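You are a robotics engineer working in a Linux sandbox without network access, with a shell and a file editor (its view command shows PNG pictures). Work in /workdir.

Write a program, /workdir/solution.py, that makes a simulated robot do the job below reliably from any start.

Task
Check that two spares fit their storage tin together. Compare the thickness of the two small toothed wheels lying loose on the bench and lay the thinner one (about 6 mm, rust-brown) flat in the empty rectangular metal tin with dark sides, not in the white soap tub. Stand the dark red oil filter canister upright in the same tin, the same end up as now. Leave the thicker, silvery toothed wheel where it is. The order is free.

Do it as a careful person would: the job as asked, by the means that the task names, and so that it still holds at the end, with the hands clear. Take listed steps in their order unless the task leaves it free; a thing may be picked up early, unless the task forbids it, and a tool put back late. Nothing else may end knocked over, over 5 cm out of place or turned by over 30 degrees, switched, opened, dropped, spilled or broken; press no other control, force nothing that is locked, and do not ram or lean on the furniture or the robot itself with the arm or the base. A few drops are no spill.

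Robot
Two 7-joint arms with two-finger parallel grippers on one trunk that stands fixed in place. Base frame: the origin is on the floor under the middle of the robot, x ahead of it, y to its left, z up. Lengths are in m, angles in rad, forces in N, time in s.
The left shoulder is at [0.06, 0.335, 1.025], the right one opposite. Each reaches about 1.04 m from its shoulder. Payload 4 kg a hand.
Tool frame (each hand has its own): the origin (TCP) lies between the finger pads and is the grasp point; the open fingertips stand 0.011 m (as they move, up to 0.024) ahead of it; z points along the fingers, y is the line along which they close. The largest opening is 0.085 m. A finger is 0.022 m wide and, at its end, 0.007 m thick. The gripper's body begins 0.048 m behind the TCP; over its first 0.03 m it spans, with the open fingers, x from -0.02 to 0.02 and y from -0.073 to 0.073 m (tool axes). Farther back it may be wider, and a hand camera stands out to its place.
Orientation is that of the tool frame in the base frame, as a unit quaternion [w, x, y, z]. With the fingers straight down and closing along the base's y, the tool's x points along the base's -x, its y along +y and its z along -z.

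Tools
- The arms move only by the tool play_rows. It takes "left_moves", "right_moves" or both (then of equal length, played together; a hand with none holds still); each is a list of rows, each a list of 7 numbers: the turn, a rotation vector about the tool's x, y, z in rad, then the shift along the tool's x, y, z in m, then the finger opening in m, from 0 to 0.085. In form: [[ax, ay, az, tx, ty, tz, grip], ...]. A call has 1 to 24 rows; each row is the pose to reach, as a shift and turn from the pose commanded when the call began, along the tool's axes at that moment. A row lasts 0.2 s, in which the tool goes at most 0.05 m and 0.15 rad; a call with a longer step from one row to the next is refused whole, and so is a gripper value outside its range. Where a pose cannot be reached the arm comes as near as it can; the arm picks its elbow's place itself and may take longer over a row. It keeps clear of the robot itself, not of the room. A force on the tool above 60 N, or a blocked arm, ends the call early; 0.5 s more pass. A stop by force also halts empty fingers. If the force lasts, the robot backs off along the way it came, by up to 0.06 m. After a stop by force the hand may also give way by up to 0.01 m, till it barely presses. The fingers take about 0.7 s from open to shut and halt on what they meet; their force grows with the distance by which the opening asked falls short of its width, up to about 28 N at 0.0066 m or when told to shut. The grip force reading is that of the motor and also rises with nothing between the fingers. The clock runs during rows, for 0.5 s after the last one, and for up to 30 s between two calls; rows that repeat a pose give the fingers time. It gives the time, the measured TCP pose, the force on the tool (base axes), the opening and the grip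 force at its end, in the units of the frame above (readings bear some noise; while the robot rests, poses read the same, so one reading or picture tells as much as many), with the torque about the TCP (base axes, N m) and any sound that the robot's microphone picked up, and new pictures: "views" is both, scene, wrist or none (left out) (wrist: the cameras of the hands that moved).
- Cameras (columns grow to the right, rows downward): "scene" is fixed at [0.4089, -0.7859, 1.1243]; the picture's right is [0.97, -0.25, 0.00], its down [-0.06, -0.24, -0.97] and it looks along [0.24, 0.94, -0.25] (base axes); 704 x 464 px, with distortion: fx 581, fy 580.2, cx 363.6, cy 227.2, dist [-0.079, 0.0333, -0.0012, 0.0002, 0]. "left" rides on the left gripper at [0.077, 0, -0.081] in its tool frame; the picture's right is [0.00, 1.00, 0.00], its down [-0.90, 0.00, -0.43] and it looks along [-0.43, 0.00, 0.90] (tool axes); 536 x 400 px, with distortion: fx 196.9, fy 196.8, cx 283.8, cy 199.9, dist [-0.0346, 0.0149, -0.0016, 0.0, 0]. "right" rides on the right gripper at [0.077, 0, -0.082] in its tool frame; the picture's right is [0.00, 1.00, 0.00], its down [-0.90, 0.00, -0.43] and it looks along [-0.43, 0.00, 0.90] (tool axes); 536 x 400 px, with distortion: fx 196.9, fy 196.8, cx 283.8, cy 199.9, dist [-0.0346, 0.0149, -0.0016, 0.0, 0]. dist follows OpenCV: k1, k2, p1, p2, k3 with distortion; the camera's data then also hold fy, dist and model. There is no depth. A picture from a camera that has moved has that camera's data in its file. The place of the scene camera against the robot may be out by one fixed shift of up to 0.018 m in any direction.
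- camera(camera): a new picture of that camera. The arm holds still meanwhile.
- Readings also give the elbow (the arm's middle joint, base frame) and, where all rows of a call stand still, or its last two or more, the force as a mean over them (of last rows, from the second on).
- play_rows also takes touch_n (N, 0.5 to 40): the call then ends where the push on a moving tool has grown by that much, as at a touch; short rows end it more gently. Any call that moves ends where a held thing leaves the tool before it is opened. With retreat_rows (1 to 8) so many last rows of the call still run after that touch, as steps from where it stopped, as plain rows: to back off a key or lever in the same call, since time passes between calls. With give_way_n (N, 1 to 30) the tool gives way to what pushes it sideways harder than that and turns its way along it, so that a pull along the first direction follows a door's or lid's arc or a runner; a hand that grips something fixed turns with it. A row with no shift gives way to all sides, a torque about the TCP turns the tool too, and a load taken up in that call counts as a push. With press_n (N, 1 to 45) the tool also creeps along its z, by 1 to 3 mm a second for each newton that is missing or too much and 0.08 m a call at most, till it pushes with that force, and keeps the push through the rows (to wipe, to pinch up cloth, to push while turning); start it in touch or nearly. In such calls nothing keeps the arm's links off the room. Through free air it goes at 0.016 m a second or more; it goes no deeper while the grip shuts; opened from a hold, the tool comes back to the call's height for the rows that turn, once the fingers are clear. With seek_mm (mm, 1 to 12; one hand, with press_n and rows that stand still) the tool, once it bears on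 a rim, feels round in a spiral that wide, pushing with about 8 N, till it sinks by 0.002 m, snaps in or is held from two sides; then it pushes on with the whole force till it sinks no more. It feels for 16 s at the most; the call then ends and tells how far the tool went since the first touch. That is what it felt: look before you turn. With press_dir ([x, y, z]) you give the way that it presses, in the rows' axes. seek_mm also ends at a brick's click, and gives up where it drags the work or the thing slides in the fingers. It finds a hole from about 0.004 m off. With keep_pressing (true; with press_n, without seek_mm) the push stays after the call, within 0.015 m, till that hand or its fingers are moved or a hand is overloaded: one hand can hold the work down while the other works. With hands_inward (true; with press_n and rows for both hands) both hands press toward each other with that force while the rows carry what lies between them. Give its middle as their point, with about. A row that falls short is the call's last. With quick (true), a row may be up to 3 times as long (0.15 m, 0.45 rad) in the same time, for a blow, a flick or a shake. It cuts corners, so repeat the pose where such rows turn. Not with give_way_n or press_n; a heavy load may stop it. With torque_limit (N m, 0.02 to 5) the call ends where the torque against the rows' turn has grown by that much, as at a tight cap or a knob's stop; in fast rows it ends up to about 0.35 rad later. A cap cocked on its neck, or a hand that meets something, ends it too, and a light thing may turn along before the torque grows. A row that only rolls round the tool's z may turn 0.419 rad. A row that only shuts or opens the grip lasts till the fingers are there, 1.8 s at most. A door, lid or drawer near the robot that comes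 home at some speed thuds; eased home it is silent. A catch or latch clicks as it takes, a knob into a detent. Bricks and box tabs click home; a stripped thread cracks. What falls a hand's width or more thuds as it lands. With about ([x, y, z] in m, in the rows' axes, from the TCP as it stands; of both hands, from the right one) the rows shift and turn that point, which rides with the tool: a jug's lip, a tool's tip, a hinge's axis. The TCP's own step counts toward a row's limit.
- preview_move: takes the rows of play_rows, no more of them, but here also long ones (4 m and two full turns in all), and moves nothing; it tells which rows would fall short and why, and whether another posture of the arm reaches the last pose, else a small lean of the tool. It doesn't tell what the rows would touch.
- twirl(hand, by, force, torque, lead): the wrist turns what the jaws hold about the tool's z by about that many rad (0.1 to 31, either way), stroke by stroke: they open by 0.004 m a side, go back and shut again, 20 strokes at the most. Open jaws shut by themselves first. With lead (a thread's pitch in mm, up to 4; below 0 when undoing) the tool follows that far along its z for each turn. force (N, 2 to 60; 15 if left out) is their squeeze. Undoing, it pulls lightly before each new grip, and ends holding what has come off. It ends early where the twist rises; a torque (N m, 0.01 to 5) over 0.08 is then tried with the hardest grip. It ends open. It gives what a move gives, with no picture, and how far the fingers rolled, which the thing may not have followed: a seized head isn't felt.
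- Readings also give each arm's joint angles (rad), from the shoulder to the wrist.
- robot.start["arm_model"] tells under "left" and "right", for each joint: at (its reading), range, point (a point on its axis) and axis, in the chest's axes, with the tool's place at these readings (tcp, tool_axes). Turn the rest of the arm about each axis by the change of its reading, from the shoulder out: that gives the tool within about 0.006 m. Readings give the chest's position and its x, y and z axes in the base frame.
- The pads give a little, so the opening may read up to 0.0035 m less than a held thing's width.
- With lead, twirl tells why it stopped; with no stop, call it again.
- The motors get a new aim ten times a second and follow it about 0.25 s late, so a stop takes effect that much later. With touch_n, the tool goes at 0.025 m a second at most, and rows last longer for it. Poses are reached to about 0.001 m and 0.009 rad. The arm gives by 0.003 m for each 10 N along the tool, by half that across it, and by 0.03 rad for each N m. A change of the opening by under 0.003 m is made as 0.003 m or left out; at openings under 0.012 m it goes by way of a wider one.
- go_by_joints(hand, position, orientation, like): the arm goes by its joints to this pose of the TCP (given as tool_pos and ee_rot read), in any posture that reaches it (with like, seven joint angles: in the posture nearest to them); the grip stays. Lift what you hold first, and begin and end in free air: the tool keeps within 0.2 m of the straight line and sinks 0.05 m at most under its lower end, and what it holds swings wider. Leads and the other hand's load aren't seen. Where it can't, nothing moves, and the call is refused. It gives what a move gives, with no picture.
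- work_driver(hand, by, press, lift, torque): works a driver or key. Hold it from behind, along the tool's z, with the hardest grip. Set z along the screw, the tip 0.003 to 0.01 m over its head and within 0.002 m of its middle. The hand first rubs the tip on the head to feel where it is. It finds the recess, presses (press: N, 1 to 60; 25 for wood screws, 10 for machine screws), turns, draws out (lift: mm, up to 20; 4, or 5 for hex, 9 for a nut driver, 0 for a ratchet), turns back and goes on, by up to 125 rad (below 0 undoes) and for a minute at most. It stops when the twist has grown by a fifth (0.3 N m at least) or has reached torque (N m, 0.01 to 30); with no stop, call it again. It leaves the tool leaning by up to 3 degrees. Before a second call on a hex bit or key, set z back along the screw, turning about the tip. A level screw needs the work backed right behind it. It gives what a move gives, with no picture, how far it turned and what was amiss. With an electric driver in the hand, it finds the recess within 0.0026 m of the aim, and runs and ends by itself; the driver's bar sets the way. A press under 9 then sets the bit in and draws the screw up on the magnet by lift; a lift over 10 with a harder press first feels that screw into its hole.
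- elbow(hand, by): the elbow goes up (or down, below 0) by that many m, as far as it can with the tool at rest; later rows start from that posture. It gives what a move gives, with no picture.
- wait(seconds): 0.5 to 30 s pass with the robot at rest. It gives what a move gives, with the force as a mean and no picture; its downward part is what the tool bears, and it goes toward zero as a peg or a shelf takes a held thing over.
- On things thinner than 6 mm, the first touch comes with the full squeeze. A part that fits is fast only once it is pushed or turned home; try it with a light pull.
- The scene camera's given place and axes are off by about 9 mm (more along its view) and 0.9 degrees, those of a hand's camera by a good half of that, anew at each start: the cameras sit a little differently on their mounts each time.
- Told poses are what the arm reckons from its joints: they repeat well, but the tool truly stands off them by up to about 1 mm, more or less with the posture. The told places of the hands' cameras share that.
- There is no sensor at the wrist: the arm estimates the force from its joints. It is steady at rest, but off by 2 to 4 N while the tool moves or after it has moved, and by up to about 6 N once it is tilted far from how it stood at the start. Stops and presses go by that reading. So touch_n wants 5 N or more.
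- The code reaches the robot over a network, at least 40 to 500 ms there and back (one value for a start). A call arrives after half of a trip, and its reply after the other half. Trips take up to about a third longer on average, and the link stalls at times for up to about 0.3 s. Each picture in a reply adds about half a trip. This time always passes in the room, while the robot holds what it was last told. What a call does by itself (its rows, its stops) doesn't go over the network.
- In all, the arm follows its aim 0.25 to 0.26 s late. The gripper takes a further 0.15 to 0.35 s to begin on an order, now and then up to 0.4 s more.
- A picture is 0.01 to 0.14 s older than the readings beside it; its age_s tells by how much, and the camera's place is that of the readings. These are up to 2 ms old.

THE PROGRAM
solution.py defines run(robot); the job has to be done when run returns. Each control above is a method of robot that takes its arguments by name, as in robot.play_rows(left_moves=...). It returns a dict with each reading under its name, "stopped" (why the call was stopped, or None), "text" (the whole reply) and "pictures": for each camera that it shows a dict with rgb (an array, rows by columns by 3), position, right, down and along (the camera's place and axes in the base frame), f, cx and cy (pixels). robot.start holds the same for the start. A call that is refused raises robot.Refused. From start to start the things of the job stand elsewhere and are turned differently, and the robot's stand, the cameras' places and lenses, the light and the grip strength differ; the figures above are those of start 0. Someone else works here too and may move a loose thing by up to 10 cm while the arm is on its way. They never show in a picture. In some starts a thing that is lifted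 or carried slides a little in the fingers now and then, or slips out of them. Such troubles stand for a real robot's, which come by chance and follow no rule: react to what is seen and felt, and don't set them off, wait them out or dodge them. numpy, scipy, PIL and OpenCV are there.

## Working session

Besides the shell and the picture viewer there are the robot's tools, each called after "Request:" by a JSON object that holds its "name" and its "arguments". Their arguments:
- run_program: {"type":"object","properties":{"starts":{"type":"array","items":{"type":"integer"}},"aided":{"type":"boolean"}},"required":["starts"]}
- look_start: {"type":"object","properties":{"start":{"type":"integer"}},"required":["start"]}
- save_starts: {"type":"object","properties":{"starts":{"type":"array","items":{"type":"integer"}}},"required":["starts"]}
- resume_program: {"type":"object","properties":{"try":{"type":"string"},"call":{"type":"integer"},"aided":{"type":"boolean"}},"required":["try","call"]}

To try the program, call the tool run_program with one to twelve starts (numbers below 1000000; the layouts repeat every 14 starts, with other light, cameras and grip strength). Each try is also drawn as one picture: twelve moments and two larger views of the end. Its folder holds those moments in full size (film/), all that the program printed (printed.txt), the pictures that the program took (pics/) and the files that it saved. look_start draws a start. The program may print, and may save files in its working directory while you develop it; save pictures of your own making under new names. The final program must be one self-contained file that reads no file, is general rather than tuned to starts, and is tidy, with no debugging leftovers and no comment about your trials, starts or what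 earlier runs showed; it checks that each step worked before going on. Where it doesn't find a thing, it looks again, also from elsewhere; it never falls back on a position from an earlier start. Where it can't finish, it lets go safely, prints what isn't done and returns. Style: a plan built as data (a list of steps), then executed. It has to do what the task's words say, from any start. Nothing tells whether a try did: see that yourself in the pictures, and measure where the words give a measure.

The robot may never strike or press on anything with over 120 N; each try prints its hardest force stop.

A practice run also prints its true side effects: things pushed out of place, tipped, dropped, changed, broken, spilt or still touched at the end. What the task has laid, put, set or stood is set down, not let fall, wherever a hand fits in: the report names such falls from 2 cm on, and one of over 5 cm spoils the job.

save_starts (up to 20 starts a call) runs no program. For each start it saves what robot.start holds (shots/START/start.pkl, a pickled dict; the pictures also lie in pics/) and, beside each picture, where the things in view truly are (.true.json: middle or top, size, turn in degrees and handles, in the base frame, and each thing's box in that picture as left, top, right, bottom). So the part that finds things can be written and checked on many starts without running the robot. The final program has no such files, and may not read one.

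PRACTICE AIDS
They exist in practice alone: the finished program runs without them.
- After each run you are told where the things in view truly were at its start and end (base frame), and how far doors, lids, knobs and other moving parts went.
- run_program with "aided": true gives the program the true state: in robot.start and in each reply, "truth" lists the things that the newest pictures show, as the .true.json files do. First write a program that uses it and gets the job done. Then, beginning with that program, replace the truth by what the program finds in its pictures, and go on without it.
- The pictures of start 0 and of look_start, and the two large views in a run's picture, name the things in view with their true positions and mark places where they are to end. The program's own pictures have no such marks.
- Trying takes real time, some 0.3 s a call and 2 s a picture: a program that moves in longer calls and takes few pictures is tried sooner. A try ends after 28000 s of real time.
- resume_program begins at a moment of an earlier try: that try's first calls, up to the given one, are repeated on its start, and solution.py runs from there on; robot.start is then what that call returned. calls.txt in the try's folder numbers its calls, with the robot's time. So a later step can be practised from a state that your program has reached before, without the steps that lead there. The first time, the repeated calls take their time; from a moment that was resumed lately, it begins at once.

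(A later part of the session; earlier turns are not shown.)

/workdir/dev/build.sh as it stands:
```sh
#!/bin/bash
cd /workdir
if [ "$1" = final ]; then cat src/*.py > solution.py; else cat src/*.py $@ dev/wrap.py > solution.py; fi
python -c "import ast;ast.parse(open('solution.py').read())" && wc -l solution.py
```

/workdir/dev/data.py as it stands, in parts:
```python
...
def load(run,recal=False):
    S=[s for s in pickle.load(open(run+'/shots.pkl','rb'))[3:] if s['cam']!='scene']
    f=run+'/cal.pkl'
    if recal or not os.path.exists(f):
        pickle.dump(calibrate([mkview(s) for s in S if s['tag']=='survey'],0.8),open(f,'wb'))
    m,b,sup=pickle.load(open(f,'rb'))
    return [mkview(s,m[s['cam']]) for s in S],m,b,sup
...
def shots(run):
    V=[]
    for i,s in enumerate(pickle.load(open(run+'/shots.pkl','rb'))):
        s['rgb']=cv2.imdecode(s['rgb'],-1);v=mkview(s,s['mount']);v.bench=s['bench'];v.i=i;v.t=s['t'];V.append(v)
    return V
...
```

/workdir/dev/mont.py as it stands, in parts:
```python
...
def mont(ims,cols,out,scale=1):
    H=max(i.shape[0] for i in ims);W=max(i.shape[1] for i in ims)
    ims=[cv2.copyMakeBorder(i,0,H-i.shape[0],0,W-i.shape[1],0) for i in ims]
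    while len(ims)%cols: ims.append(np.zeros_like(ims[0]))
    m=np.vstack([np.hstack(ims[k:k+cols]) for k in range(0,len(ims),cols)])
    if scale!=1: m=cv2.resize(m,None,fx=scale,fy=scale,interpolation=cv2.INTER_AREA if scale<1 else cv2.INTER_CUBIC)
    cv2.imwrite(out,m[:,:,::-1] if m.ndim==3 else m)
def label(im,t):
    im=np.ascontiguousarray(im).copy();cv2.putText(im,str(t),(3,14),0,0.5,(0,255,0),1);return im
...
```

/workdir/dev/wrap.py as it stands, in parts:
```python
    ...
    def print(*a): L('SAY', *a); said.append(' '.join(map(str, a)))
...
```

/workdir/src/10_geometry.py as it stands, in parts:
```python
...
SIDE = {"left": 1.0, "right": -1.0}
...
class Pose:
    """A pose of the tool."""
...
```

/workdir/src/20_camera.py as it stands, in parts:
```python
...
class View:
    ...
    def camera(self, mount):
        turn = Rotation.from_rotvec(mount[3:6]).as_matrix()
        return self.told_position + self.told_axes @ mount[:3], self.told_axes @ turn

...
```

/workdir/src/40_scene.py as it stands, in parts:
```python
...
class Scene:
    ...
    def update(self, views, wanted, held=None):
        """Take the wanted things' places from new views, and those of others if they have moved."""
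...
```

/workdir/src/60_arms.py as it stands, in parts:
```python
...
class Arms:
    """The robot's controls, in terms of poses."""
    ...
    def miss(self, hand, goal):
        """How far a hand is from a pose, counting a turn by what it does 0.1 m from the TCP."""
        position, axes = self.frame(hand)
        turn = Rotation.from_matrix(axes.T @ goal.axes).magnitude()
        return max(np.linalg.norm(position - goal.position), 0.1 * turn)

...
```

```bash
cd /workdir && grep -v VIEW runs/020_start4228/log.txt | cut -c1-330 | head -75; python - <<'E'
import pickle
d=pickle.load(open('shots/0/start.pkl','rb'))
print(d['arm_model']['left'])
E
```

```text
   3.6 turn_cameras_outward left 12 [0.3633 0.0985 1.1424] [ 0.3 -0.1] w 0.0851 F [1.8, -1.4, 0.7] str 0.575 q [ 1.62  0.33  1.4   1.4  -0.33  1.68 -0.27] 
   3.6 turn_cameras_outward right 12 [ 0.394  -0.2373  1.1305] [-0.2 -0. ] w 0.0851 F [-0.1, 1.2, 0.4] str 0.542 q [ 2.45 -0.1   2.14  1.53  0.08  1.56 -0.32] 
   6.6 survey left 11 [0.6797 0.2182 1.0258] [-0.4 21.9] w 0.0851 F [2.7, -0.6, -0.8] str 0.592 q [ 0.78  0.7   1.11  1.32 -0.73  1.12  0.3 ] 
   6.6 survey right 11 [ 0.6795 -0.2188  1.0255] [-0.1 21.8] w 0.0851 F [1.0, 0.7, 1.0] str 0.592 q [ 2.88 -0.63  2.33  1.31  0.67  1.07 -0.6 ] 
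  10.1 survey left 9 [0.7393 0.2883 0.9634] [45.1 12.2] w 0.0851 F [1.6, 0.0, 0.0] str 0.684 q [ 0.47  1.03  1.15  0.78 -0.79  1.51 -0.55] 
  10.1 survey right 9 [ 0.7385 -0.1909  0.9638] [45.5 12.2] w 0.0851 F [-0.6, 1.5, 0.0] str 0.684 q [ 2.96 -1.02  2.15  0.79  0.72  1.41  0.35] 
  13.7 survey left 10 [0.7664 0.2195 0.9289] [ 0.1 36.1] w 0.0851 F [0.8, -0.4, -0.8] str 0.558 q [ 0.68  0.82  0.87  1.46 -0.98  0.58  0.52] 
  13.7 survey right 10 [ 0.7663 -0.2197  0.9289] [ 0.  36.1] w 0.0851 F [0.7, 1.4, 0.2] str 0.558 q [ 3.02 -0.74  2.65  1.45  0.92  0.52 -0.86] 
  17.4 survey left 10 [0.7429 0.1871 0.96  ] [-45.2  16.1] w 0.0851 F [1.3, -1.7, -1.5] str 0.670 q [ 0.38  0.9   0.68  0.88 -0.74  1.32  0.95] 
  17.4 survey right 10 [ 0.7429 -0.294   0.9594] [-45.1  16. ] w 0.0851 F [0.7, 0.1, -0.3] str 0.672 q [ 3.   -0.94  2.39  0.87  0.85  1.4  -1.23] 
  17.4    SEEN tin [ 0.7302 -0.1884  0.8143] match 0.64 yaw 69.0 err [0.2 1.6 0.3] 0
  17.4    SEEN oil filter [0.7317 0.1228 0.8278] match 0.87 lean 0 err [-0.3 -0.2 -0.2] 0
  17.4    SEEN thick wheel [ 0.6504 -0.0687  0.8058] match 0.73 lean 0 err [ 0.4  1.3 -0.2] 0
  17.4    SEEN thin wheel [ 0.607  -0.2632  0.8028] match 0.78 lean 0 err [ 0.   1.8 -0.2] 0
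  51.5 compare_wheels/inspect/travel left 13 [0.4506 0.4498 1.05  ] [ 0.  20.3] w 0.0851 F [1.6, -1.7, 0.0] str 0.439 q [ 0.69  0.    1.12  1.91 -0.18  0.92  0.52] 
  54.9 compare_wheels/inspect/travel right 13 [ 0.6228 -0.1475  0.9236] [24. 36.] w 0.0851 F [0.4, 3.1, -1.2] str 0.439 q [ 2.73 -0.65  2.21  1.92  1.33  0.42 -0.98] 
  57.3 compare_wheels/inspect/travel right 6 [ 0.5718 -0.0383  0.9229] [24.2 35.9] w 0.0851 F [-0.5, 1.8, -1.2] str 0.438 q [ 2.99 -0.68  2.13  1.93  1.5   0.62 -1.36] 
  57.3    SEEN thick wheel [ 0.6502 -0.0683  0.8058] match 0.67 lean 0 err [ 0.2  1.7 -0.2] 0
  60.6 compare_wheels/inspect/travel right 10 [ 0.5568 -0.3305  0.9224] [ 7.6 36.4] w 0.0851 F [-0.2, 1.4, 0.1] str 0.348 q [ 2.26 -0.47  2.17  2.22  1.62  0.25 -1.31] 
  63.1 compare_wheels/inspect/travel right 6 [ 0.5406 -0.2113  0.9236] [ 7.6 36. ] w 0.0851 F [0.2, 1.7, 0.1] str 0.350 q [ 2.62 -0.48  2.13  2.22  1.64  0.5  -1.64] 
  63.1    SEEN thin wheel [ 0.6061 -0.2642  0.8028] match 0.71 lean 0 err [-0.9  0.8 -0.2] 0
  63.1 SAY The brown wheel is about 5 mm thick, the silvery one about 11 mm.
  67.8 grasp/approach/travel right 8 [ 0.6062 -0.2644  0.9496] [ 7.5 -0.1] w 0.0583 F [0.0, 1.0, 0.7] str 0.599 q [ 2.69 -0.92  1.94  1.28  0.84  1.47 -0.54] 
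  67.8    SEEN thin wheel [ 0.6068 -0.2636  0.8028] match 0.77 lean 0 err [-0.2  1.4 -0.2] 0
  70.4 grasp/approach right 4 [ 0.6068 -0.2636  0.8899] [7.5 0. ] w 0.0583 F [0.9, 1.6, 1.6] str 0.578 q [ 2.69 -0.98  1.98  1.38  0.9   1.35 -0.59] 
  70.4    SEEN thin wheel [ 0.6068 -0.2638  0.8028] match 0.79 lean 0 err [-0.2  1.2 -0.2] 0
  72.5 grasp right 4 [ 0.6073 -0.2633  0.8546] [7.5 0. ] w 0.0583 F [0.0, 1.6, 0.7] str 0.569 q [ 2.69 -1.03  2.01  1.42  0.94  1.29 -0.62] 
  75.1 grasp/touch_down right 9 [ 0.6062 -0.2645  0.8244] [7.5 0. ] w 0.0581 F [0.4, 1.8, 0.7] str 0.561 q [ 2.69 -1.07  2.03  1.45  0.98  1.24 -0.65] 
  78.0 grasp/touch_down right 20 [ 0.6064 -0.264   0.8183] [7.5 0. ] w 0.0583 F [-0.4, 1.4, 2.2] str 0.561 q [ 2.7  -1.08  2.04  1.45  0.99  1.23 -0.65] STOP row 11 : the force on the tool changed by as mu
  79.3 grasp right 3 [ 0.6072 -0.263   0.8204] [6.9 0. ] w 0.0583 F [-0.2, 1.5, 0.8] str 0.562 q [ 2.7  -1.08  2.04  1.45  0.98  1.23 -0.66] 
  79.3    SEEN thin wheel [ 0.6514 -0.3054  0.8028] match 0.76 lean 0 err [-0.6  1.6 -0.2] 0
  79.3 SAY Trying to lay the thin wheel flat in the tin: the thin wheel is not where it was.
  82.2 back_off/rise right 7 [ 0.6072 -0.2632  0.8703] [6.9 0. ] w 0.0583 F [0.0, 1.9, 0.2] str 0.573 q [ 2.69 -1.01  1.99  1.4   0.93  1.32 -0.62] 
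  83.7 back_off/rise right 4 [ 0.6071 -0.2633  0.9299] [6.9 0. ] w 0.0581 F [-0.4, 1.3, -0.2] str 0.592 q [ 2.69 -0.94  1.94  1.32  0.87  1.44 -0.57] 
  86.2 find/inspect/travel right 8 [ 0.5959 -0.3676  0.9228] [ 3.1 36.3] w 0.0851 F [0.4, 1.3, -0.3] str 0.385 q [ 2.19 -0.62  2.05  2.1   1.52  0.43 -1.18] 
  88.4 find/inspect/travel right 5 [ 0.5893 -0.2486  0.9229] [ 2.8 35.8] w 0.0851 F [0.3, 1.0, -0.3] str 0.387 q [ 2.55 -0.6   2.08  2.1   1.59  0.61 -1.52] 
  88.4    SEEN thin wheel [ 0.6507 -0.3059  0.8028] match 0.69 lean 0 err [-1.3  1.1 -0.2] 0
  93.7 grasp/approach/travel right 8 [ 0.6507 -0.3062  0.9502] [2.6 0.1] w 0.0581 F [0.8, 2.4, 0.1] str 0.636 q [ 2.69 -1.    1.92  1.09  0.91  1.56 -0.49] 
  93.7    SEEN thin wheel [ 0.6516 -0.3063  0.8028] match 0.72 lean 0 err [-0.4  0.7 -0.2] 0
  95.7 grasp/approach right 4 [ 0.6514 -0.3068  0.89  ] [ 3.1 -0.1] w 0.0581 F [0.6, 2.5, 0.8] str 0.618 q [ 2.67 -1.07  1.95  1.19  0.96  1.45 -0.53] 
  95.7    SEEN thin wheel [ 0.6519 -0.3059  0.8028] match 0.75 lean 0 err [-0.1  1.1 -0.2] 0
  97.8 grasp right 4 [ 0.6527 -0.3057  0.8546] [ 2.8 -0.1] w 0.0583 F [0.4, 1.8, 0.4] str 0.610 q [ 2.68 -1.11  1.98  1.23  1.    1.39 -0.56] 
 100.3 grasp/touch_down right 9 [ 0.6514 -0.3052  0.8244] [2.7 0.3] w 0.0581 F [1.0, 1.4, 0.6] str 0.600 q [ 2.67 -1.15  1.99  1.27  1.03  1.33 -0.59] 
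 103.5 grasp/touch_down right 20 [ 0.6513 -0.3061  0.8184] [2.7 0.2] w 0.0583 F [1.2, 1.1, 1.2] str 0.600 q [ 2.67 -1.16  2.    1.28  1.03  1.32 -0.6 ] STOP row 12 : the force on the tool changed by as mu
 104.8 grasp right 3 [ 0.6525 -0.3063  0.8207] [ 2.7 -0.3] w 0.0581 F [0.9, 1.0, 0.0] str 0.604 q [ 2.68 -1.16  2.    1.25  1.03  1.34 -0.58] 
 104.8    SEEN thin wheel [ 0.6523 -0.3053  0.8028] match 0.75 lean 0 err [ 0.3  1.7 -0.2] 0
 107.3 grasp/set_grip right 2 [ 0.6525 -0.3062  0.8209] [ 2.7 -0.3] w 0.0473 F [0.8, 1.1, 0.1] str 0.604 q [ 2.68 -1.16  2.    1.25  1.03  1.34 -0.58] 
 110.0 lift right 7 [ 0.6521 -0.3062  0.8631] [ 2.7 -0.3] w 0.0473 F [0.2, 0.8, -0.5] str 0.613 q [ 2.68 -1.11  1.96  1.21  0.99  1.41 -0.56] 
 113.1 carry right 9 [ 0.7225 -0.2075  0.8622] [30.3 -0.2] w 0.0473 F [-0.2, 0.6, -0.5] str 0.691 q [ 3.   -1.24  1.94  0.74  1.09  1.58 -0.02] 
 113.1    SEEN tin [ 0.7298 -0.1889  0.8143] match 0.82 yaw 68.8 err [-0.2  1.1  0.3] 0
 115.2 carry right 3 [ 0.7223 -0.2088  0.8635] [29.5 -0.4] w 0.0473 F [0.1, 0.9, 0.0] str 0.692 q [ 3.   -1.25  1.94  0.73  1.08  1.59 -0.01] 
 117.8 set_down/touch_down right 9 [ 0.7223 -0.2082  0.8304] [29.7 -0.2] w 0.0473 F [-0.5, 1.8, 0.8] str 0.685 q [ 2.99 -1.28  1.95  0.79  1.1   1.52 -0.05] 
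 121.0 set_down/touch_down right 19 [ 0.7228 -0.2084  0.8246] [30.3 -0.3] w 0.0473 F [0.0, 0.7, 2.3] str 0.685 q [ 2.99 -1.29  1.95  0.78  1.1   1.52 -0.03] STOP row 12 : the force on the tool changed by as mu
 122.7 set_down/let_go/set_grip right 2 [ 0.7222 -0.2086  0.8245] [30.3 -0.4] w 0.0513 F [0.2, 1.4, 1.6] str 0.685 q [ 2.99 -1.29  1.95  0.78  1.1   1.52 -0.03] 
 124.9 set_down/let_go/rise right 7 [ 0.7222 -0.2082  0.8698] [30.3 -0.4] w 0.0513 F [0.6, 1.8, -0.5] str 0.694 q [ 3.01 -1.24  1.93  0.72  1.08  1.6   0.  ] 
 126.6 set_down/let_go/rise right 4 [ 0.722  -0.208   0.9298] [30.3 -0.5] w 0.0513 F [-0.7, 0.8, 0.5] str 0.710 q [ 3.06 -1.18  1.92  0.58  1.08  1.72  0.06] 
 129.3 find/inspect/travel right 9 [ 0.6762 -0.2788  0.9235] [10.5 35.9] w 0.0851 F [-0.1, 2.4, -0.8] str 0.463 q [ 2.44 -0.83  1.98  1.83  1.46  0.65 -1.  ] 
 131.7 find/inspect/travel right 6 [ 0.6529 -0.1605  0.9231] [11.  36.3] w 0.0851 F [0.1, 0.8, -1.5] str 0.460 q [ 2.73 -0.79  2.03  1.84  1.54  0.74 -1.31] 
 131.7    SEEN tin [ 0.7297 -0.1887  0.8143] match 0.63 yaw 69.1 err [-0.3  1.3  0.3] 0
 131.7    SEEN thin wheel [ 0.7207 -0.2097  0.8068] match 0.73 lean 0 err [-1.3  1.3 -0.2] 0
 135.6 grasp/approach/travel right 10 [0.6969 0.0066 0.9392] [25.  28.9] w 0.0664 F [0.1, 2.8, -1.2] str 0.603 q [ 3.06 -1.19  1.63  1.27  1.54  1.26 -0.8 ]  right hand out of reach, approached as far as the arm can: row 5 (row 5: joint 1 at its end (1 is at the shoulder); short by 0.008 m and 0.017 rad)
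 136.6 grasp/approach/travel right 5 [0.6969 0.0063 0.939 ] [24.9 29. ] w 0.0664 F [0.1, 2.8, -1.4] str 0.602 q [ 3.06 -1.19  1.63  1.28  1.55  1.26 -0.81]  right hand out of reach, approached as far as the arm can: row 1 (row 1: joint 1 at its end (1 is at the shoulder); short by 0.039 m and 0.07 rad)
 137.6 grasp/approach/travel right 5 [0.697  0.0063 0.939 ] [24.9 29. ] w 0.0664 F [0.1, 2.8, -1.4] str 0.602 q [ 3.06 -1.19  1.63  1.28  1.55  1.26 -0.81]  right hand out of reach, approached as far as the arm can: row 1 (row 1: joint 1 at its end (1 is at the shoulder); short by 0.039 m and 0.07 rad)
 137.6 SAY Trying to stand the filter upright in the tin: the right arm fell short of a pose.
 139.2 grasp/approach/travel right 5 [0.697  0.0063 0.939 ] [24.9 29. ] w 0.0664 F [0.1, 2.8, -1.4] str 0.602 q [ 3.06 -1.19  1.63  1.28  1.55  1.26 -0.81]  right hand out of reach, approached as far as the arm can: row 1 (row 1: joint 1 at its end (1 is at the shoulder); short by 0.039 m and 0.07 rad)
 140.2 grasp/approach/travel right 5 [0.697  0.0063 0.939 ] [24.9 29. ] w 0.0664 F [0.2, 2.8, -1.4] str 0.602 q [ 3.06 -1.19  1.63  1.28  1.55  1.26 -0.81]  right hand out of reach, approached as far as the arm can: row 1 (row 1: joint 1 at its end (1 is at the shoulder); short by 0.039 m and 0.07 rad)
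 141.2 grasp/approach/travel right 5 [0.6969 0.0063 0.939 ] [24.9 29. ] w 0.0664 F [0.2, 2.8, -1.4] str 0.602 q [ 3.06 -1.19  1.63  1.28  1.55  1.26 -0.81]  right hand out of reach, approached as far as the arm can: row 1 (row 1: joint 1 at its end (1 is at the shoulder); short by 0.039 m and 0.07 rad)
 141.2 SAY Trying to stand the filter upright in the tin: the right arm fell short of a pose.
 142.8 grasp/approach/travel right 5 [0.6969 0.0063 0.939 ] [24.9 29. ] w 0.0664 F [0.2, 2.8, -1.4] str 0.602 q [ 3.06 -1.19  1.63  1.28  1.55  1.26 -0.81]  right hand out of reach, approached as far as the arm can: row 1 (row 1: joint 1 at its end (1 is at the shoulder); short by 0.039 m and 0.07 rad)
 143.8 grasp/approach/travel right 5 [0.697  0.0063 0.939 ] [24.9 29. ] w 0.0664 F [0.2, 2.8, -1.4] str 0.602 q [ 3.06 -1.19  1.63  1.28  1.55  1.26 -0.81]  right hand out of reach, approached as far as the arm can: row 1 (row 1: joint 1 at its end (1 is at the shoulder); short by 0.039 m and 0.07 rad)
 144.7 grasp/approach/travel right 5 [0.697  0.0063 0.939 ] [24.9 29. ] w 0.0664 F [0.1, 2.8, -1.4] str 0.602 q [ 3.06 -1.19  1.63  1.28  1.55  1.26 -0.81]  right hand out of reach, approached as far as the arm can: row 1 (row 1: joint 1 at its end (1 is at the shoulder); short by 0.039 m and 0.07 rad)
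 144.7 SAY Trying to stand the filter upright in the tin: the right arm fell short of a pose.
 146.3 grasp/approach/travel right 5 [0.6969 0.0063 0.939 ] [24.9 29. ] w 0.0664 F [0.2, 2.8, -1.4] str 0.602 q [ 3.06 -1.19  1.63  1.28  1.55  1.26 -0.81]  right hand out of reach, approached as far as the arm can: row 1 (row 1: joint 1 at its end (1 is at the shoulder); short by 0.039 m and 0.07 rad)
 147.3 grasp/approach/travel right 5 [0.697  0.0063 0.939 ] [24.9 29. ] w 0.0664 F [0.2, 2.8, -1.4] str 0.602 q [ 3.06 -1.19  1.63  1.28  1.55  1.26 -0.81]  right hand out of reach, approached as far as the arm can: row 1 (row 1: joint 1 at its end (1 is at the shoulder); short by 0.039 m and 0.07 rad)
 148.3 grasp/approach/travel right 5 [0.697  0.0063 0.939 ] [24.9 29. ] w 0.0664 F [0.1, 2.8, -1.4] str 0.602 q [ 3.06 -1.19  1.63  1.28  1.55  1.26 -0.81]  right hand out of reach, approached as far as the arm can: row 1 (row 1: joint 1 at its end (1 is at the shoulder); short by 0.039 m and 0.07 rad)
{'at': [0.02094, 0.48869, -0.52953, 1.32139, 0.24365, 1.39365, 2.60002], 'range': [[-3.05433, 3.05433], [-2.19911, 2.19911], [-3.05433, 3.05433], [0.03491, 2.53073], [-3.05433, 3.05433], [-2.04204, 2.04204], [-3.05433, 3.05433]], 'point': [[0.06, 0.33, -0.1284], [0.0601, 0.3354, 0.0], [0.159, 0.3397, 0.1858], [0.2548, 0.3322, 0.373], [0.4277, 0.221, 0.3381], [0.517, 0.1671, 0.3197], [0.5172, 0.1669, 0.1522]], 'axis': [[0.0, 0.0, -1.0], [0.0209, 0.9998, 0.0], [0.4693, -0.0098, 0.883], [0.464, 0.8535, -0.2371], [0.8439, -0.5073, -0.1746], [0.5153, 0.857, 0.0005], [0.0016, -0.0004, -1.0]], 'slides': [False, False, False, False, False, False, False], 'tcp': [0.5174, 0.1668, 0.0102], 'tool_axes': [[-1.0, -0.0003, -0.0016], [-0.0003, 1.0, -0.0004], [0.0016, -0.0004, -1.0]]}
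```

```bash
cd /workdir && grep -v VIEW runs/020_start124/log.txt | cut -c1-250 | head -24
```

```text
   3.5 turn_cameras_outward left 12 [0.4329 0.3802 1.0622] [-0.1  0. ] w 0.0853 F [1.8, 1.9, 1.6] str 0.511 q [ 2.27 -0.21  2.31  1.65  0.16  1.36  0.02] 
   3.5 turn_cameras_outward right 12 [ 0.4715 -0.5659  1.0889] [-0.1  0.1] w 0.0853 F [-0.1, -0.9, 2.6] str 0.601 q [-1.06  0.56 -1.    1.21  0.47  1.6   0.15] 
   6.9 survey left 13 [0.6796 0.2208 1.0256] [ 0.2 21.9] w 0.0853 F [-0.8, 1.0, -0.7] str 0.592 q [ 2.89 -0.62  2.37  1.31  0.64  1.05 -0.58] 
   6.9 survey right 13 [ 0.6791 -0.2193  1.0257] [ 0.2 21.8] w 0.0853 F [-1.0, -1.7, 0.7] str 0.592 q [-0.23  0.66 -0.84  1.27  0.71  1.1  -0.65] 
  10.4 survey left 9 [0.7383 0.2883 0.9635] [45.3 12. ] w 0.0853 F [0.9, 0.3, -0.2] str 0.684 q [ 3.01 -0.95  2.42  0.79  0.76  1.46 -1.16] 
  10.4 survey right 9 [ 0.7392 -0.1926  0.964 ] [45.2 11.9] w 0.0853 F [0.2, -0.8, 1.6] str 0.686 q [-0.12  1.04 -0.98  0.72  0.73  1.44  0.33] 
  14.2 survey left 10 [0.766  0.2196 0.9294] [ 0.  36.1] w 0.0853 F [-2.0, 2.7, -0.5] str 0.558 q [ 2.91 -0.81  2.41  1.46  1.17  0.65 -1.01] 
  14.2 survey right 10 [ 0.766  -0.2197  0.9293] [ 0.2 36.3] w 0.0853 F [-1.4, -1.0, 1.2] str 0.557 q [-0.07  0.75 -0.48  1.43  0.94  0.54 -0.9 ] 
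  18.0 survey left 10 [0.7442 0.1859 0.9595] [-45.3  16. ] w 0.0853 F [-1.1, 1.4, 0.1] str 0.672 q [ 2.88 -1.08  1.92  0.87  0.9   1.38  0.26] 
  18.0 survey right 10 [ 0.7434 -0.2932  0.9593] [-45.4  16. ] w 0.0853 F [-0.2, -0.5, 0.7] str 0.673 q [ 0.02  0.9  -0.39  0.82  0.56  1.35 -1.14] 
  18.0    SEEN tin [0.7182 0.1764 0.8143] match 0.51 yaw 31.8 err [1.2 0.4 0.3] 0
  18.0    SEEN oil filter [0.6512 0.2908 0.8278] match 0.89 lean 0 err [ 1.2  0.8 -0.2] 0
  18.0    SEEN thick wheel [ 0.6508 -0.0689  0.8058] match 0.75 lean 0 err [ 0.8  1.1 -0.2] 0
  18.0    SEEN thin wheel [0.6488 0.0127 0.8028] match 0.64 lean 0 err [ 0.8 -0.3 -0.2] 0
  52.3 compare_wheels/inspect/travel left 13 [0.4496 0.4511 1.0487] [-0.2 20.1] w 0.0853 F [-1.2, 2.7, 0.4] str 0.439 q [ 1.42 -0.48  1.35  1.92  0.57  1.02 -0.24] 
  55.7 compare_wheels/inspect/travel right 13 [ 0.6218 -0.1486  0.9233] [24.1 36. ] w 0.0853 F [-0.9, -0.7, -0.3] str 0.438 q [-0.16  0.56 -0.6   1.88  1.    0.26 -0.77] 
  58.1 compare_wheels/inspect/travel right 6 [ 0.5719 -0.0378  0.9232] [24.3 36.5] w 0.0853 F [-0.4, -1.2, 0.0] str 0.435 q [ 0.29  0.5  -0.38  1.9   1.16  0.29 -1.2 ] 
  58.1    SEEN thick wheel [ 0.6501 -0.0696  0.8058] match 0.72 lean 0 err [ 0.1  0.4 -0.2] 0
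  61.2 compare_wheels/inspect/travel right 4 [ 0.6291 -0.0691  0.9231] [30.6 36. ] w 0.0853 F [-1.1, -0.8, 0.6] str 0.471 q [-0.12  0.68 -0.78  1.76  1.14  0.41 -0.83] 
  63.7 compare_wheels/inspect/travel right 6 [0.5675 0.0345 0.9232] [30.6 36. ] w 0.0853 F [-0.4, -1.4, 0.6] str 0.471 q [ 0.23  0.63 -0.65  1.77  1.23  0.47 -1.17] 
  63.7    SEEN thin wheel [0.6483 0.0123 0.8028] match 0.66 lean 0 err [ 0.3 -0.7 -0.2] 0
  63.7 SAY The brown wheel is about 5 mm thick, the silvery one about 12 mm.
  69.6 grasp/approach/travel right 15 [ 0.4488 -0.4496  1.0496] [-0.2 20. ] w 0.0853 F [0.3, 0.4, 1.5] str 0.439 q [-1.64  0.34 -1.56  1.86  0.36  0.95 -0.03] 
  77.0 grasp/approach/travel left 15 [0.6498 0.0131 0.9507] [-28.7   0.1] w 0.0583 F [-0.3, 1.9, -1.8] str 0.711 q [ 0.57  1.    0.32  0.55 -0.27  1.61  0.1 ] 
```

```bash
cd /workdir && awk '$2>118 && $2<200' runs/019_start7531/calls.txt | tr '\n' ';'; echo; grep -c camera runs/019_start7531/calls.txt; ls runs/019_start7531/pics/*.png | xargs -n1 basename | tr '\n' ' '; cat dev/mont.py
```

```text
60 121.1 s play_rows;61 122.3 s play_rows;62 123.7 s play_rows;63 125.9 s play_rows;64 126.0 s camera;65 127.9 s play_rows;66 128.0 s camera;67 132.6 s play_rows;68 132.7 s camera;69 135.7 s play_rows;70 135.8 s camera;71 137.9 s play_rows;72 138.0 s camera;73 143.0 s play_rows;74 143.1 s camera;75 144.6 s play_rows;76 144.7 s camera;77 148.3 s play_rows;78 148.3 s camera;79 150.3 s play_rows;80 152.2 s play_rows;81 156.3 s play_rows;82 157.7 s play_rows;83 158.9 s play_rows;84 160.2 s play_rows;85 163.1 s play_rows;86 164.4 s play_rows;87 165.7 s play_rows;88 166.9 s play_rows;89 168.5 s play_rows;90 170.0 s play_rows;91 171.4 s play_rows;92 171.5 s camera;93 173.4 s play_rows;94 173.5 s camera;95 182.1 s play_rows;96 182.2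 s camera;97 185.0 s play_rows;98 185.1 s camera;99 188.7 s play_rows;100 188.8 s camera;101 191.0 s play_rows;102 191.1 s camera;103 193.2 s play_rows;104 193.3 s camera;105 195.8 s play_rows;106 195.9 s camera;107 197.6 s play_rows;108 199.9 s play_rows;
103
000_left.png 000_right.png 000_scene.png 004_left.png 005_right.png 007_left.png 008_right.png 011_left.png 012_right.png 014_left.png 015_right.png 019_right.png 022_right.png 024_right.png 027_right.png 029_right.png 032_right.png 038_right.png 040_right.png 043_right.png 047_right.png 057_right.png 059_right.png 063_left.png 065_left.png 068_left.png 070_left.png 072_left.png 078_left.png 081_left.png 083_left.png 086_left.png 088_left.png 091_left.png 093_left.png 095_left.png 111_left.png 114_left.png 116_left.png 119_left.png 121_left.png 123_left.png 125_left.png 128_left.png 137_left.png 139_left.png 142_left.png 144_left.png 146_left.png 149_left.png 150_right.png 152_left.png 153_right.png 155_left.png 156_right.png 158_left.png 159_right.png 163_left.png 165_left.png 167_left.png 169_left.png 172_left.png 174_left.png 175_right.png 177_left.png 178_right.png 180_left.png 181_right.png 184_left.png 185_right.png 188_left.png 190_left.png 193_left.png 195_left.png 197_left.png 199_left.png 201_left.png 204_left.png 209_left.png 211_left.png 213_left.png 216_left.png 218_left.png 220_left.png 222_left.png 224_left.png 236_left.png 238_left.png 241_left.png 243_left.png 245_left.png 247_left.png 249_left.png 251_left.png 263_left.png 266_left.png 268_left.png 270_left.png 272_left.png 274_left.png 276_left.png 279_left.png 287_left.png 289_left.png 291_left.png 293_left.png import pickle,sys,cv2,numpy as np
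def mont(ims,cols,out,scale=1):
    H=max(i.shape[0] for i in ims);W=max(i.shape[1] for i in ims)
    ims=[cv2.copyMakeBorder(i,0,H-i.shape[0],0,W-i.shape[1],0) for i in ims]
    while len(ims)%cols: ims.append(np.zeros_like(ims[0]))
    m=np.vstack([np.hstack(ims[k:k+cols]) for k in range(0,len(ims),cols)])
    if scale!=1: m=cv2.resize(m,None,fx=scale,fy=scale,interpolation=cv2.INTER_AREA if scale<1 else cv2.INTER_CUBIC)
    cv2.imwrite(out,m[:,:,::-1] if m.ndim==3 else m)
def label(im,t):
    im=np.ascontiguousarray(im).copy();cv2.putText(im,str(t),(3,14),0,0.5,(0,255,0),1);return im
if __name__=='__main__':
    S=pickle.load(open(sys.argv[1]+'/shots.pkl','rb'))
    idx=eval(sys.argv[2]) if len(sys.argv)>2 else range(3,len(S))
    mont([label(S[i]['rgb'],f"{i} {S[i]['cam']} {S[i]['tag']}") for i in idx if i<len(S)],int(sys.argv[3]) if len(sys.argv)>3 else 4,'/tmp/a.jpg',float(sys.argv[4]) if len(sys.argv)>4 else 1)
```

```bash
cd /workdir/dev && python - <<'E'
from mont import *
from PIL import Image
ims=[label(np.array(Image.open(f'../runs/019_start7531/pics/{n:03d}_left.png'))[...,:3],n) for n in (81,83,86,88,91,93,95,111,114)]
mont(ims,3,'/tmp/a.jpg',0.9)
import json
for n in (91,93,95,111): 
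    d=json.load(open(f'../runs/019_start7531/pics/{n:03d}_left.json'));print(n,d['position'],d['right'],d['along'])
E
```

```text
91 [0.7213, 0.0077, 1.0556] [-0.7127, -0.7015, -0.0023] [-0.0185, 0.0221, -0.9996]
93 [0.7223, 0.0096, 1.0114] [-0.7123, -0.7019, -0.0023] [-0.0184, 0.0218, -0.9996]
95 [0.7218, 0.0089, 0.954] [-0.7124, -0.7018, 0.0059] [-0.0219, 0.0138, -0.9997]
111 [0.6521, 0.1143, 1.0348] [-0.2583, -0.966, 0.0028] [0.174, -0.0494, -0.9835]
```

View /tmp/a.jpg

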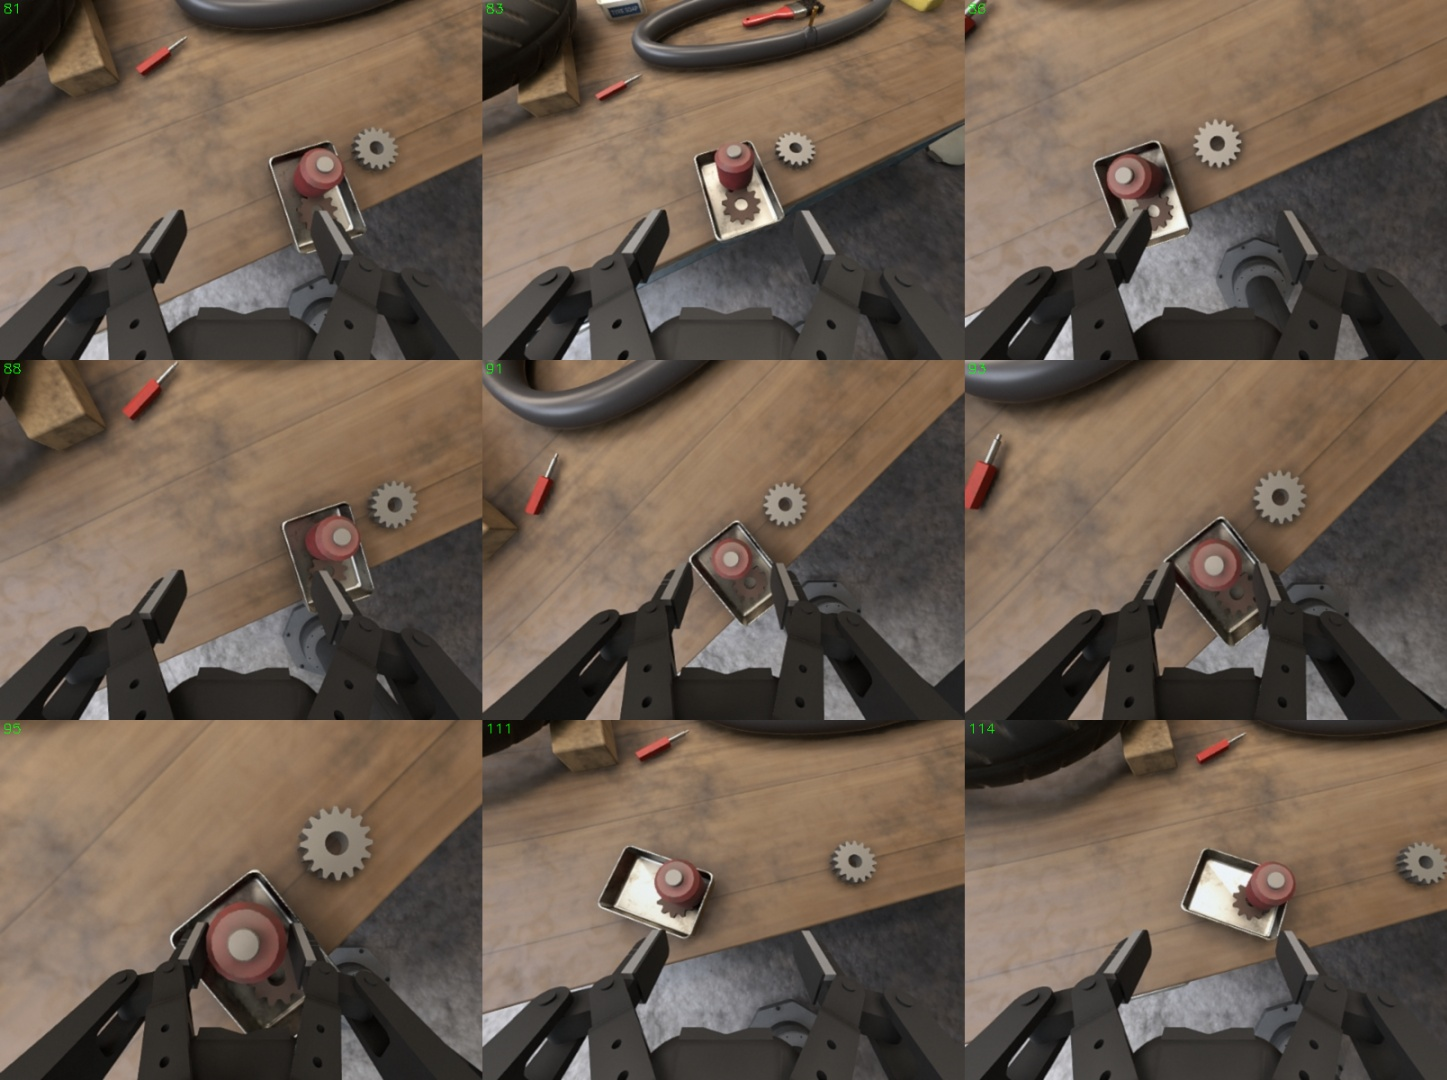

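```bash
cd /workdir && cat > solution.py <<'E'
import numpy as np
def run(robot):
    s=robot.start
    print({k:v for k,v in s.items() if k in('t','left_tool_pos','left_opening','left_force','left_grip_force','stopped')})
    r=robot.camera(camera='left')
    for t in r.get('truth') or []:
        if t['name'] in ('old sprocket','used oil filter','tin of bolts','bolt tray'): print(t['name'],t.get('centre'),t.get('tilt'))
    robot.camera(camera='scene')
E
```

```text
(no output)
```

Request:
{"name": "resume_program", "arguments": {"try": "runs/019_start7531", "call": 80, "aided": true}}

```text
start 7531: the program ran to its end; ended at 153 s after 2 calls; force stops 0; side effects: junk filter is still touched; picture: runs/021_start7531/film.png
truly, at the start (base frame, m): old sprocket middle [0.72, -0.342, 0.803], turned -111.0 degrees; bolt tray top [0.677, 0.04, 0.804], turned -6.0 degrees; used oil filter middle [0.682, 0.228, 0.828], turned -33.0 degrees; tin of bolts middle [0.677, 0.04, 0.814], turned -6.0 degrees; gear wheel middle [0.7, -0.07, 0.806], turned -90.0 degrees
truly, at the end (base frame, m): old sprocket middle [0.655, 0.043, 0.807], turned -75.0 degrees; bolt tray top [0.677, 0.04, 0.804], turned -6.0 degrees; used oil filter middle [0.7, 0.029, 0.842], turned -45.0 degrees; tin of bolts middle [0.677, 0.04, 0.814], turned -6.0 degrees; gear wheel middle [0.7, -0.07, 0.806], turned -90.0 degrees; red valve tool middle [0.96, 0.149, 0.806], turned -70.0 degrees; new inner tube valve middle [0.924, -0.24, 0.836], turned -90.0 degrees; left bench drawer middle [0.788, 0.37, 0.685], slid to 0.0 (shut 0.0, open 0.33)
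truly, parts that move: left bench drawer slides from 0 (shut) to 330 (open) mm: 0 at the start, 0 to 0 on the way, 0 at the end; twelfth length of the rear tyre bead turns from 0 (shut) to 85 (open) degrees: -0 at the start, -0 to -0 on the way, -0 at the end; eleventh length of the rear tyre bead turns from 0 (shut) to 85 (open) degrees: -0 at the start, -0 to -0 on the way, -0 at the end; right bench drawer slides from 0 (shut) to 330 (open) mm: 0 at the start, 0 to 0 on the way, 0 at the end
{'stopped': None, 't': 152.2, 'left_tool_pos': [0.695, 0.0354, 0.8798], 'left_force': [-0.8, 1.1, -2.6], 'left_opening': 0.0469, 'left_grip_force': 18.1}
old sprocket [0.655, 0.043, 0.807] 0
bolt tray None None
used oil filter [0.7, 0.029, 0.841] 9
tin of bolts [0.677, 0.04, 0.814] 0
```

```bash
cd /workdir && dev/build.sh final >/dev/null && cat > dev/t_slide.py <<'E'
import sys,glob,pickle
sys.path.insert(0,'/workdir')
import numpy as np
np.set_printoptions(suppress=True,precision=1)
n=0
for r in sorted(glob.glob('/workdir/runs/*/shots.pkl')):
    S=pickle.load(open(r,'rb'))
    base=None
    for i,s in enumerate(S):
        if 'tag' not in s or 'truth' not in s or 'R' not in s: continue
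        if 'watch_load' not in s['tag']: base=None; continue
        best=None
        for nm in('old sprocket','used oil filter'):
            t=s['truth'].get(nm) if isinstance(s['truth'],dict) else None
            if t:
                l=(np.array(t['centre'])-s['p'])
                if best is None or np.linalg.norm(l)<np.linalg.norm(best[1]): best=(nm,l,t['tilt'],l@s['R'])
        if best is None: continue
        if base is None: base=best; continue
        n+=1
        d=(best[3]-base[3])
        if np.linalg.norm(d)>0.002 or best[2]>2: print(r[14:-10],i,best[0][:6],'tool',d*1e3,'dz %.1f'%((s['R']@d)[2]*1e3),'tilt',best[2],'open',s['open'],s['tag'])
print(n)
E
python dev/t_slide.py
```

```text
010_start13 38 used o tool [-0.1  0.1  4.1] dz -4.1 tilt 0 open 0.0467 un_module_as_main/_run_code/put_in_tin/set_down_in_tin/watch_load/view
011_start24 33 old sp tool [-0.9 -1.3  3.3] dz -3.3 tilt 3 open 0.0468 set_down_in_tin/watch_load
011_start25 32 used o tool [-0.1  0.   2.3] dz -2.2 tilt 0 open 0.0468 set_down_in_tin/watch_load
155
```

```bash
cd /workdir && grep -h -B1 "slipped out" runs/0{09,1[0-6],20}*/log.txt | grep -v "SAY\|--" | wc -l; grep -h "STOP" runs/0{09,1[0-6],20}*/log.txt | grep -v "force on the tool changed" | sed -E 's/^ *[0-9.]+ //; s/\[[^]]*\]//g' | awk '{print $1,$3,$5,$9,$10,$11,$12,$13,$14,$15,$16,$17}' | cut -c1-150 | head -50
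```

```text
20
STOPPED in 9 held thing left the tool; the commanded pose is
STOPPED in 4 held thing left the tool; the commanded pose is
STOPPED in 6 held thing left the tool; the commanded pose is
STOPPED in 7 held thing left the tool; the commanded pose is
STOPPED in 5 held thing left the tool; the commanded pose is
STOPPED in 5 held thing left the tool; the commanded pose is
STOPPED in 6 held thing left the tool; the commanded pose is
STOPPED in 6 held thing left the tool; the commanded pose is
STOPPED in 6 held thing left the tool; the commanded pose is
STOPPED in 6 held thing left the tool; the commanded pose is
_run_module_as_main/_run_code/put_in_tin/set_down_in_tin/carry 12 0.0388 STOP stopped in row 6 (right hand): the held
_run_module_as_main/_run_code/put_in_tin/pick 7 0.0384 STOP stopped in row 7 (right hand): the held
set_down_in_tin/carry 18 0.0403 STOP row 9 ( the held thing left the
pick 7 0.0388 STOP row 5 ( the held thing left the
pick 7 0.0364 STOP row 5 (the held thing left the tool;
set_down_in_tin/carry 11 0.0396 STOP row 5 (the held thing left the tool;
set_down_in_tin/carry 9 0.0384 STOP row 9 (the held thing left the tool;
pick 7 0.0396 STOP row 6 ( the held thing left the
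pick 7 0.0367 STOP row 5 (the held thing left the tool;
set_down_in_tin/carry 19 0.0403 STOP row 4 (the held thing left the tool;
pick 7 0.04 STOP row 5 (the held thing left the tool;
pick 7 0.0397 STOP row 6 (the held thing left the tool;
set_down_in_tin/carry 7 0.0405 STOP row 6 (the held thing left the tool;
set_down_in_tin/carry 10 0.0405 STOP row 6 (the held thing left the tool;
lift 7 0.0399 STOP row 4 (the held thing left the tool;
lift 7 0.0375 STOP row 5 (the held thing left the tool;
carry 11 0.0397 STOP row 6 (the held thing left the tool;
lift 7 0.0405 q STOP row 5 (the held thing left the
lift 7 0.0373 q STOP row 6 (the held thing left the
carry 12 0.0399 q STOP row 9 (the held thing left the
```

```bash
cd /workdir && python - <<'E'
import pickle
L=[]
for s in range(20):
    d=pickle.load(open(f'shots/{s}/start.pkl','rb'))
    L.append({h:(d[h+'_tool_pos'],d[h+'_ee_rot'],d[h+'_joint angles']) for h in('left','right')})
    print(s,d['left_joint angles'],d['right_joint angles'])
open('dev/exp7.py','w').write('''
STARTS=%r
def run(robot):
    arms=Arms(robot);out=open('log.txt','w')
    like=[0,0.8,0,1.3,0,1.0,0]
    bad=0
    for k,s in enumerate(STARTS):
        for h in SIDE:
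            try: r=robot.go_by_joints(hand=h,position=s[h][0],orientation=s[h][1],like=s[h][2]);arms.readings.update(r)
            except robot.Refused as e: print(k,h,'setup refused',str(e)[:150],file=out)
        for h in SIDE:
            p=Pose(np.array([0.5,0.45*SIDE[h],1.02]),0.0,0.1)
            x,y,z,w=Rotation.from_matrix(p.axes).as_quat()
            q0,t0=arms.readings[h+'_joint angles'],arms.readings['t']
            try:
                r=robot.go_by_joints(hand=h,position=p.position.tolist(),orientation=[w,x,y,z],like=like);arms.readings.update(r)
                print(k,h,np.round(q0,1),np.round(r[h+'_joint angles'],1),'%%.1fs miss %%.4f'%%(r['t']-t0,arms.miss(h,p)),r['stopped'],file=out)
            except robot.Refused as e: print(k,h,np.round(q0,1),'REFUSED',str(e)[:300],file=out);bad+=1
    print(bad,r['text'][:600])
''' % L)
E
cat src/*.py dev/exp7.py > solution.py
```

```text
0 [0.021, 0.489, -0.529, 1.321, 0.244, 1.395, 2.601] [2.135, -0.522, 1.264, 1.604, 0.499, 1.691, 2.293]
1 [-0.576, 0.37, -1.333, 1.408, 0.361, 1.635, 2.421] [-0.431, 0.415, 0.386, 1.384, -0.155, 1.372, -2.323]
2 [-0.208, 0.134, -0.588, 1.489, 0.077, 1.541, 2.765] [-0.613, 0.098, 0.141, 1.709, -0.014, 1.337, -2.388]
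3 [-0.002, 0.25, -0.517, 1.539, 0.124, 1.386, 2.616] [0.213, 0.347, -0.435, 1.367, 0.145, 1.459, 2.501]
4 [-0.529, 0.328, -1.187, 1.522, 0.305, 1.497, 2.478] [-0.705, 0.08, 0.049, 1.611, -0.003, 1.45, -2.386]
5 [0.182, 0.347, -0.476, 1.351, 0.159, 1.484, 2.491] [-0.469, 0.543, -1.154, 1.412, 0.494, 1.501, 2.48]
6 [-0.497, 0.354, -1.222, 1.438, 0.332, 1.578, 2.44] [-0.278, 0.244, -0.848, 1.365, 0.183, 1.613, 2.594]
7 [-0.059, 0.229, -0.567, 1.475, 0.124, 1.475, 2.634] [-0.803, 0.082, -0.005, 1.574, 0.002, 1.484, -2.344]
8 [0.103, 0.38, -0.6, 1.412, 0.211, 1.414, 2.438] [-0.922, 0.086, -0.044, 1.613, 0.005, 1.443, -2.264]
9 [-0.129, 0.304, -0.775, 1.368, 0.211, 1.553, 2.513] [-0.464, 0.553, -1.133, 1.463, 0.501, 1.438, 2.468]
10 [-0.188, 0.319, -0.833, 1.482, 0.236, 1.445, 2.492] [-0.641, 0.08, 0.096, 1.529, -0.007, 1.532, -2.405]
11 [-0.113, 0.267, -0.675, 1.497, 0.168, 1.436, 2.574] [-0.368, 0.265, -0.972, 1.375, 0.216, 1.614, 2.562]
12 [-0.454, 0.321, -0.768, 1.532, 0.225, 1.379, 2.81] [0.672, 0.202, -0.016, 1.321, 0.003, 1.616, 2.454]
13 [0.054, 0.325, -0.552, 1.515, 0.171, 1.353, 2.52] [-0.853, 0.075, -0.054, 1.497, 0.003, 1.567, -2.342]
14 [0.374, 0.37, -0.279, 1.272, 0.103, 1.515, 2.503] [-0.915, 0.522, -1.499, 1.531, 0.522, 1.569, 2.567]
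15 [-0.412, 0.377, -0.805, 1.529, 0.276, 1.353, 2.724] [0.222, 0.354, -0.442, 1.333, 0.148, 1.484, 2.491]
16 [0.045, 0.145, -0.332, 1.482, 0.047, 1.522, 2.765] [-0.642, 0.084, 0.106, 1.593, -0.009, 1.464, -2.395]
17 [-0.127, 0.239, -0.309, 1.449, 0.073, 1.466, 2.962] [-0.405, 0.412, 0.447, 1.354, -0.175, 1.414, -2.29]
18 [0.03, 0.188, -0.403, 1.525, 0.075, 1.442, 2.707] [-0.637, 0.105, 0.124, 1.735, -0.014, 1.302, -2.379]
19 [0.279, 0.387, -0.403, 1.36, 0.15, 1.422, 2.463] [-0.606, 0.569, -1.295, 1.478, 0.548, 1.501, 2.457]
```

Request:
{"name": "run_program", "arguments": {"starts": [124], "aided": true}}

```text
start 124: the program ran to its end; ended at 637 s after 80 calls; force stops 0; side effects: none; picture: runs/022_start124/film.png
truly, at the start (base frame, m): old sprocket middle [0.648, 0.013, 0.803], turned -141.0 degrees; bolt tray top [0.717, 0.176, 0.804], turned 32.0 degrees; used oil filter middle [0.65, 0.29, 0.828], turned 45.0 degrees; tin of bolts middle [0.717, 0.176, 0.814], turned 32.0 degrees
truly, at the end (base frame, m): old sprocket middle [0.648, 0.013, 0.803], turned -141.0 degrees; bolt tray top [0.717, 0.176, 0.804], turned 32.0 degrees; used oil filter middle [0.65, 0.29, 0.828], turned 45.0 degrees; tin of bolts middle [0.717, 0.176, 0.814], turned 32.0 degrees; left bench drawer middle [0.738, 0.37, 0.685], slid to 0.0 (shut 0.0, open 0.33)
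truly, parts that move: left bench drawer slides from 0 (shut) to 330 (open) mm: 0 at the start, 0 to 0 on the way, 0 at the end
0 t: 637.1
left_tool_pos: [0.5001, 0.4499, 1.0201]
left_ee_rot: [-0.002, 0.999, 0.001, 0.05]
left_force: [0.7, 2.0, -1.6]
left_moment: [-0.28, -0.07, 0.0]
left_opening: 0.0853
left_grip_force: 0.0
left_joint angles: [-0.457, 0.321, -0.236, 1.573, 0.059, 1.161, 0.215]
left_elbow: [0.1752, 0.3931, 1.4252]
right_tool_pos: [0.5003, -0.4503, 1.0204]
right_ee_rot: [-0.002, 0.999, 0.0, 0.052]
right_force: [-0.8, -0.4, 1.8]
right_moment: [0.13, -0.1, -0.07]
right_opening: 0.0853
right_grip_force: 0.0
right_joint angles: [-0.487, 0.323, -0.267, 1.574, 0.061, 1.155, 0.215]
right_elbow: [0.1739, -0.3969, 1
```

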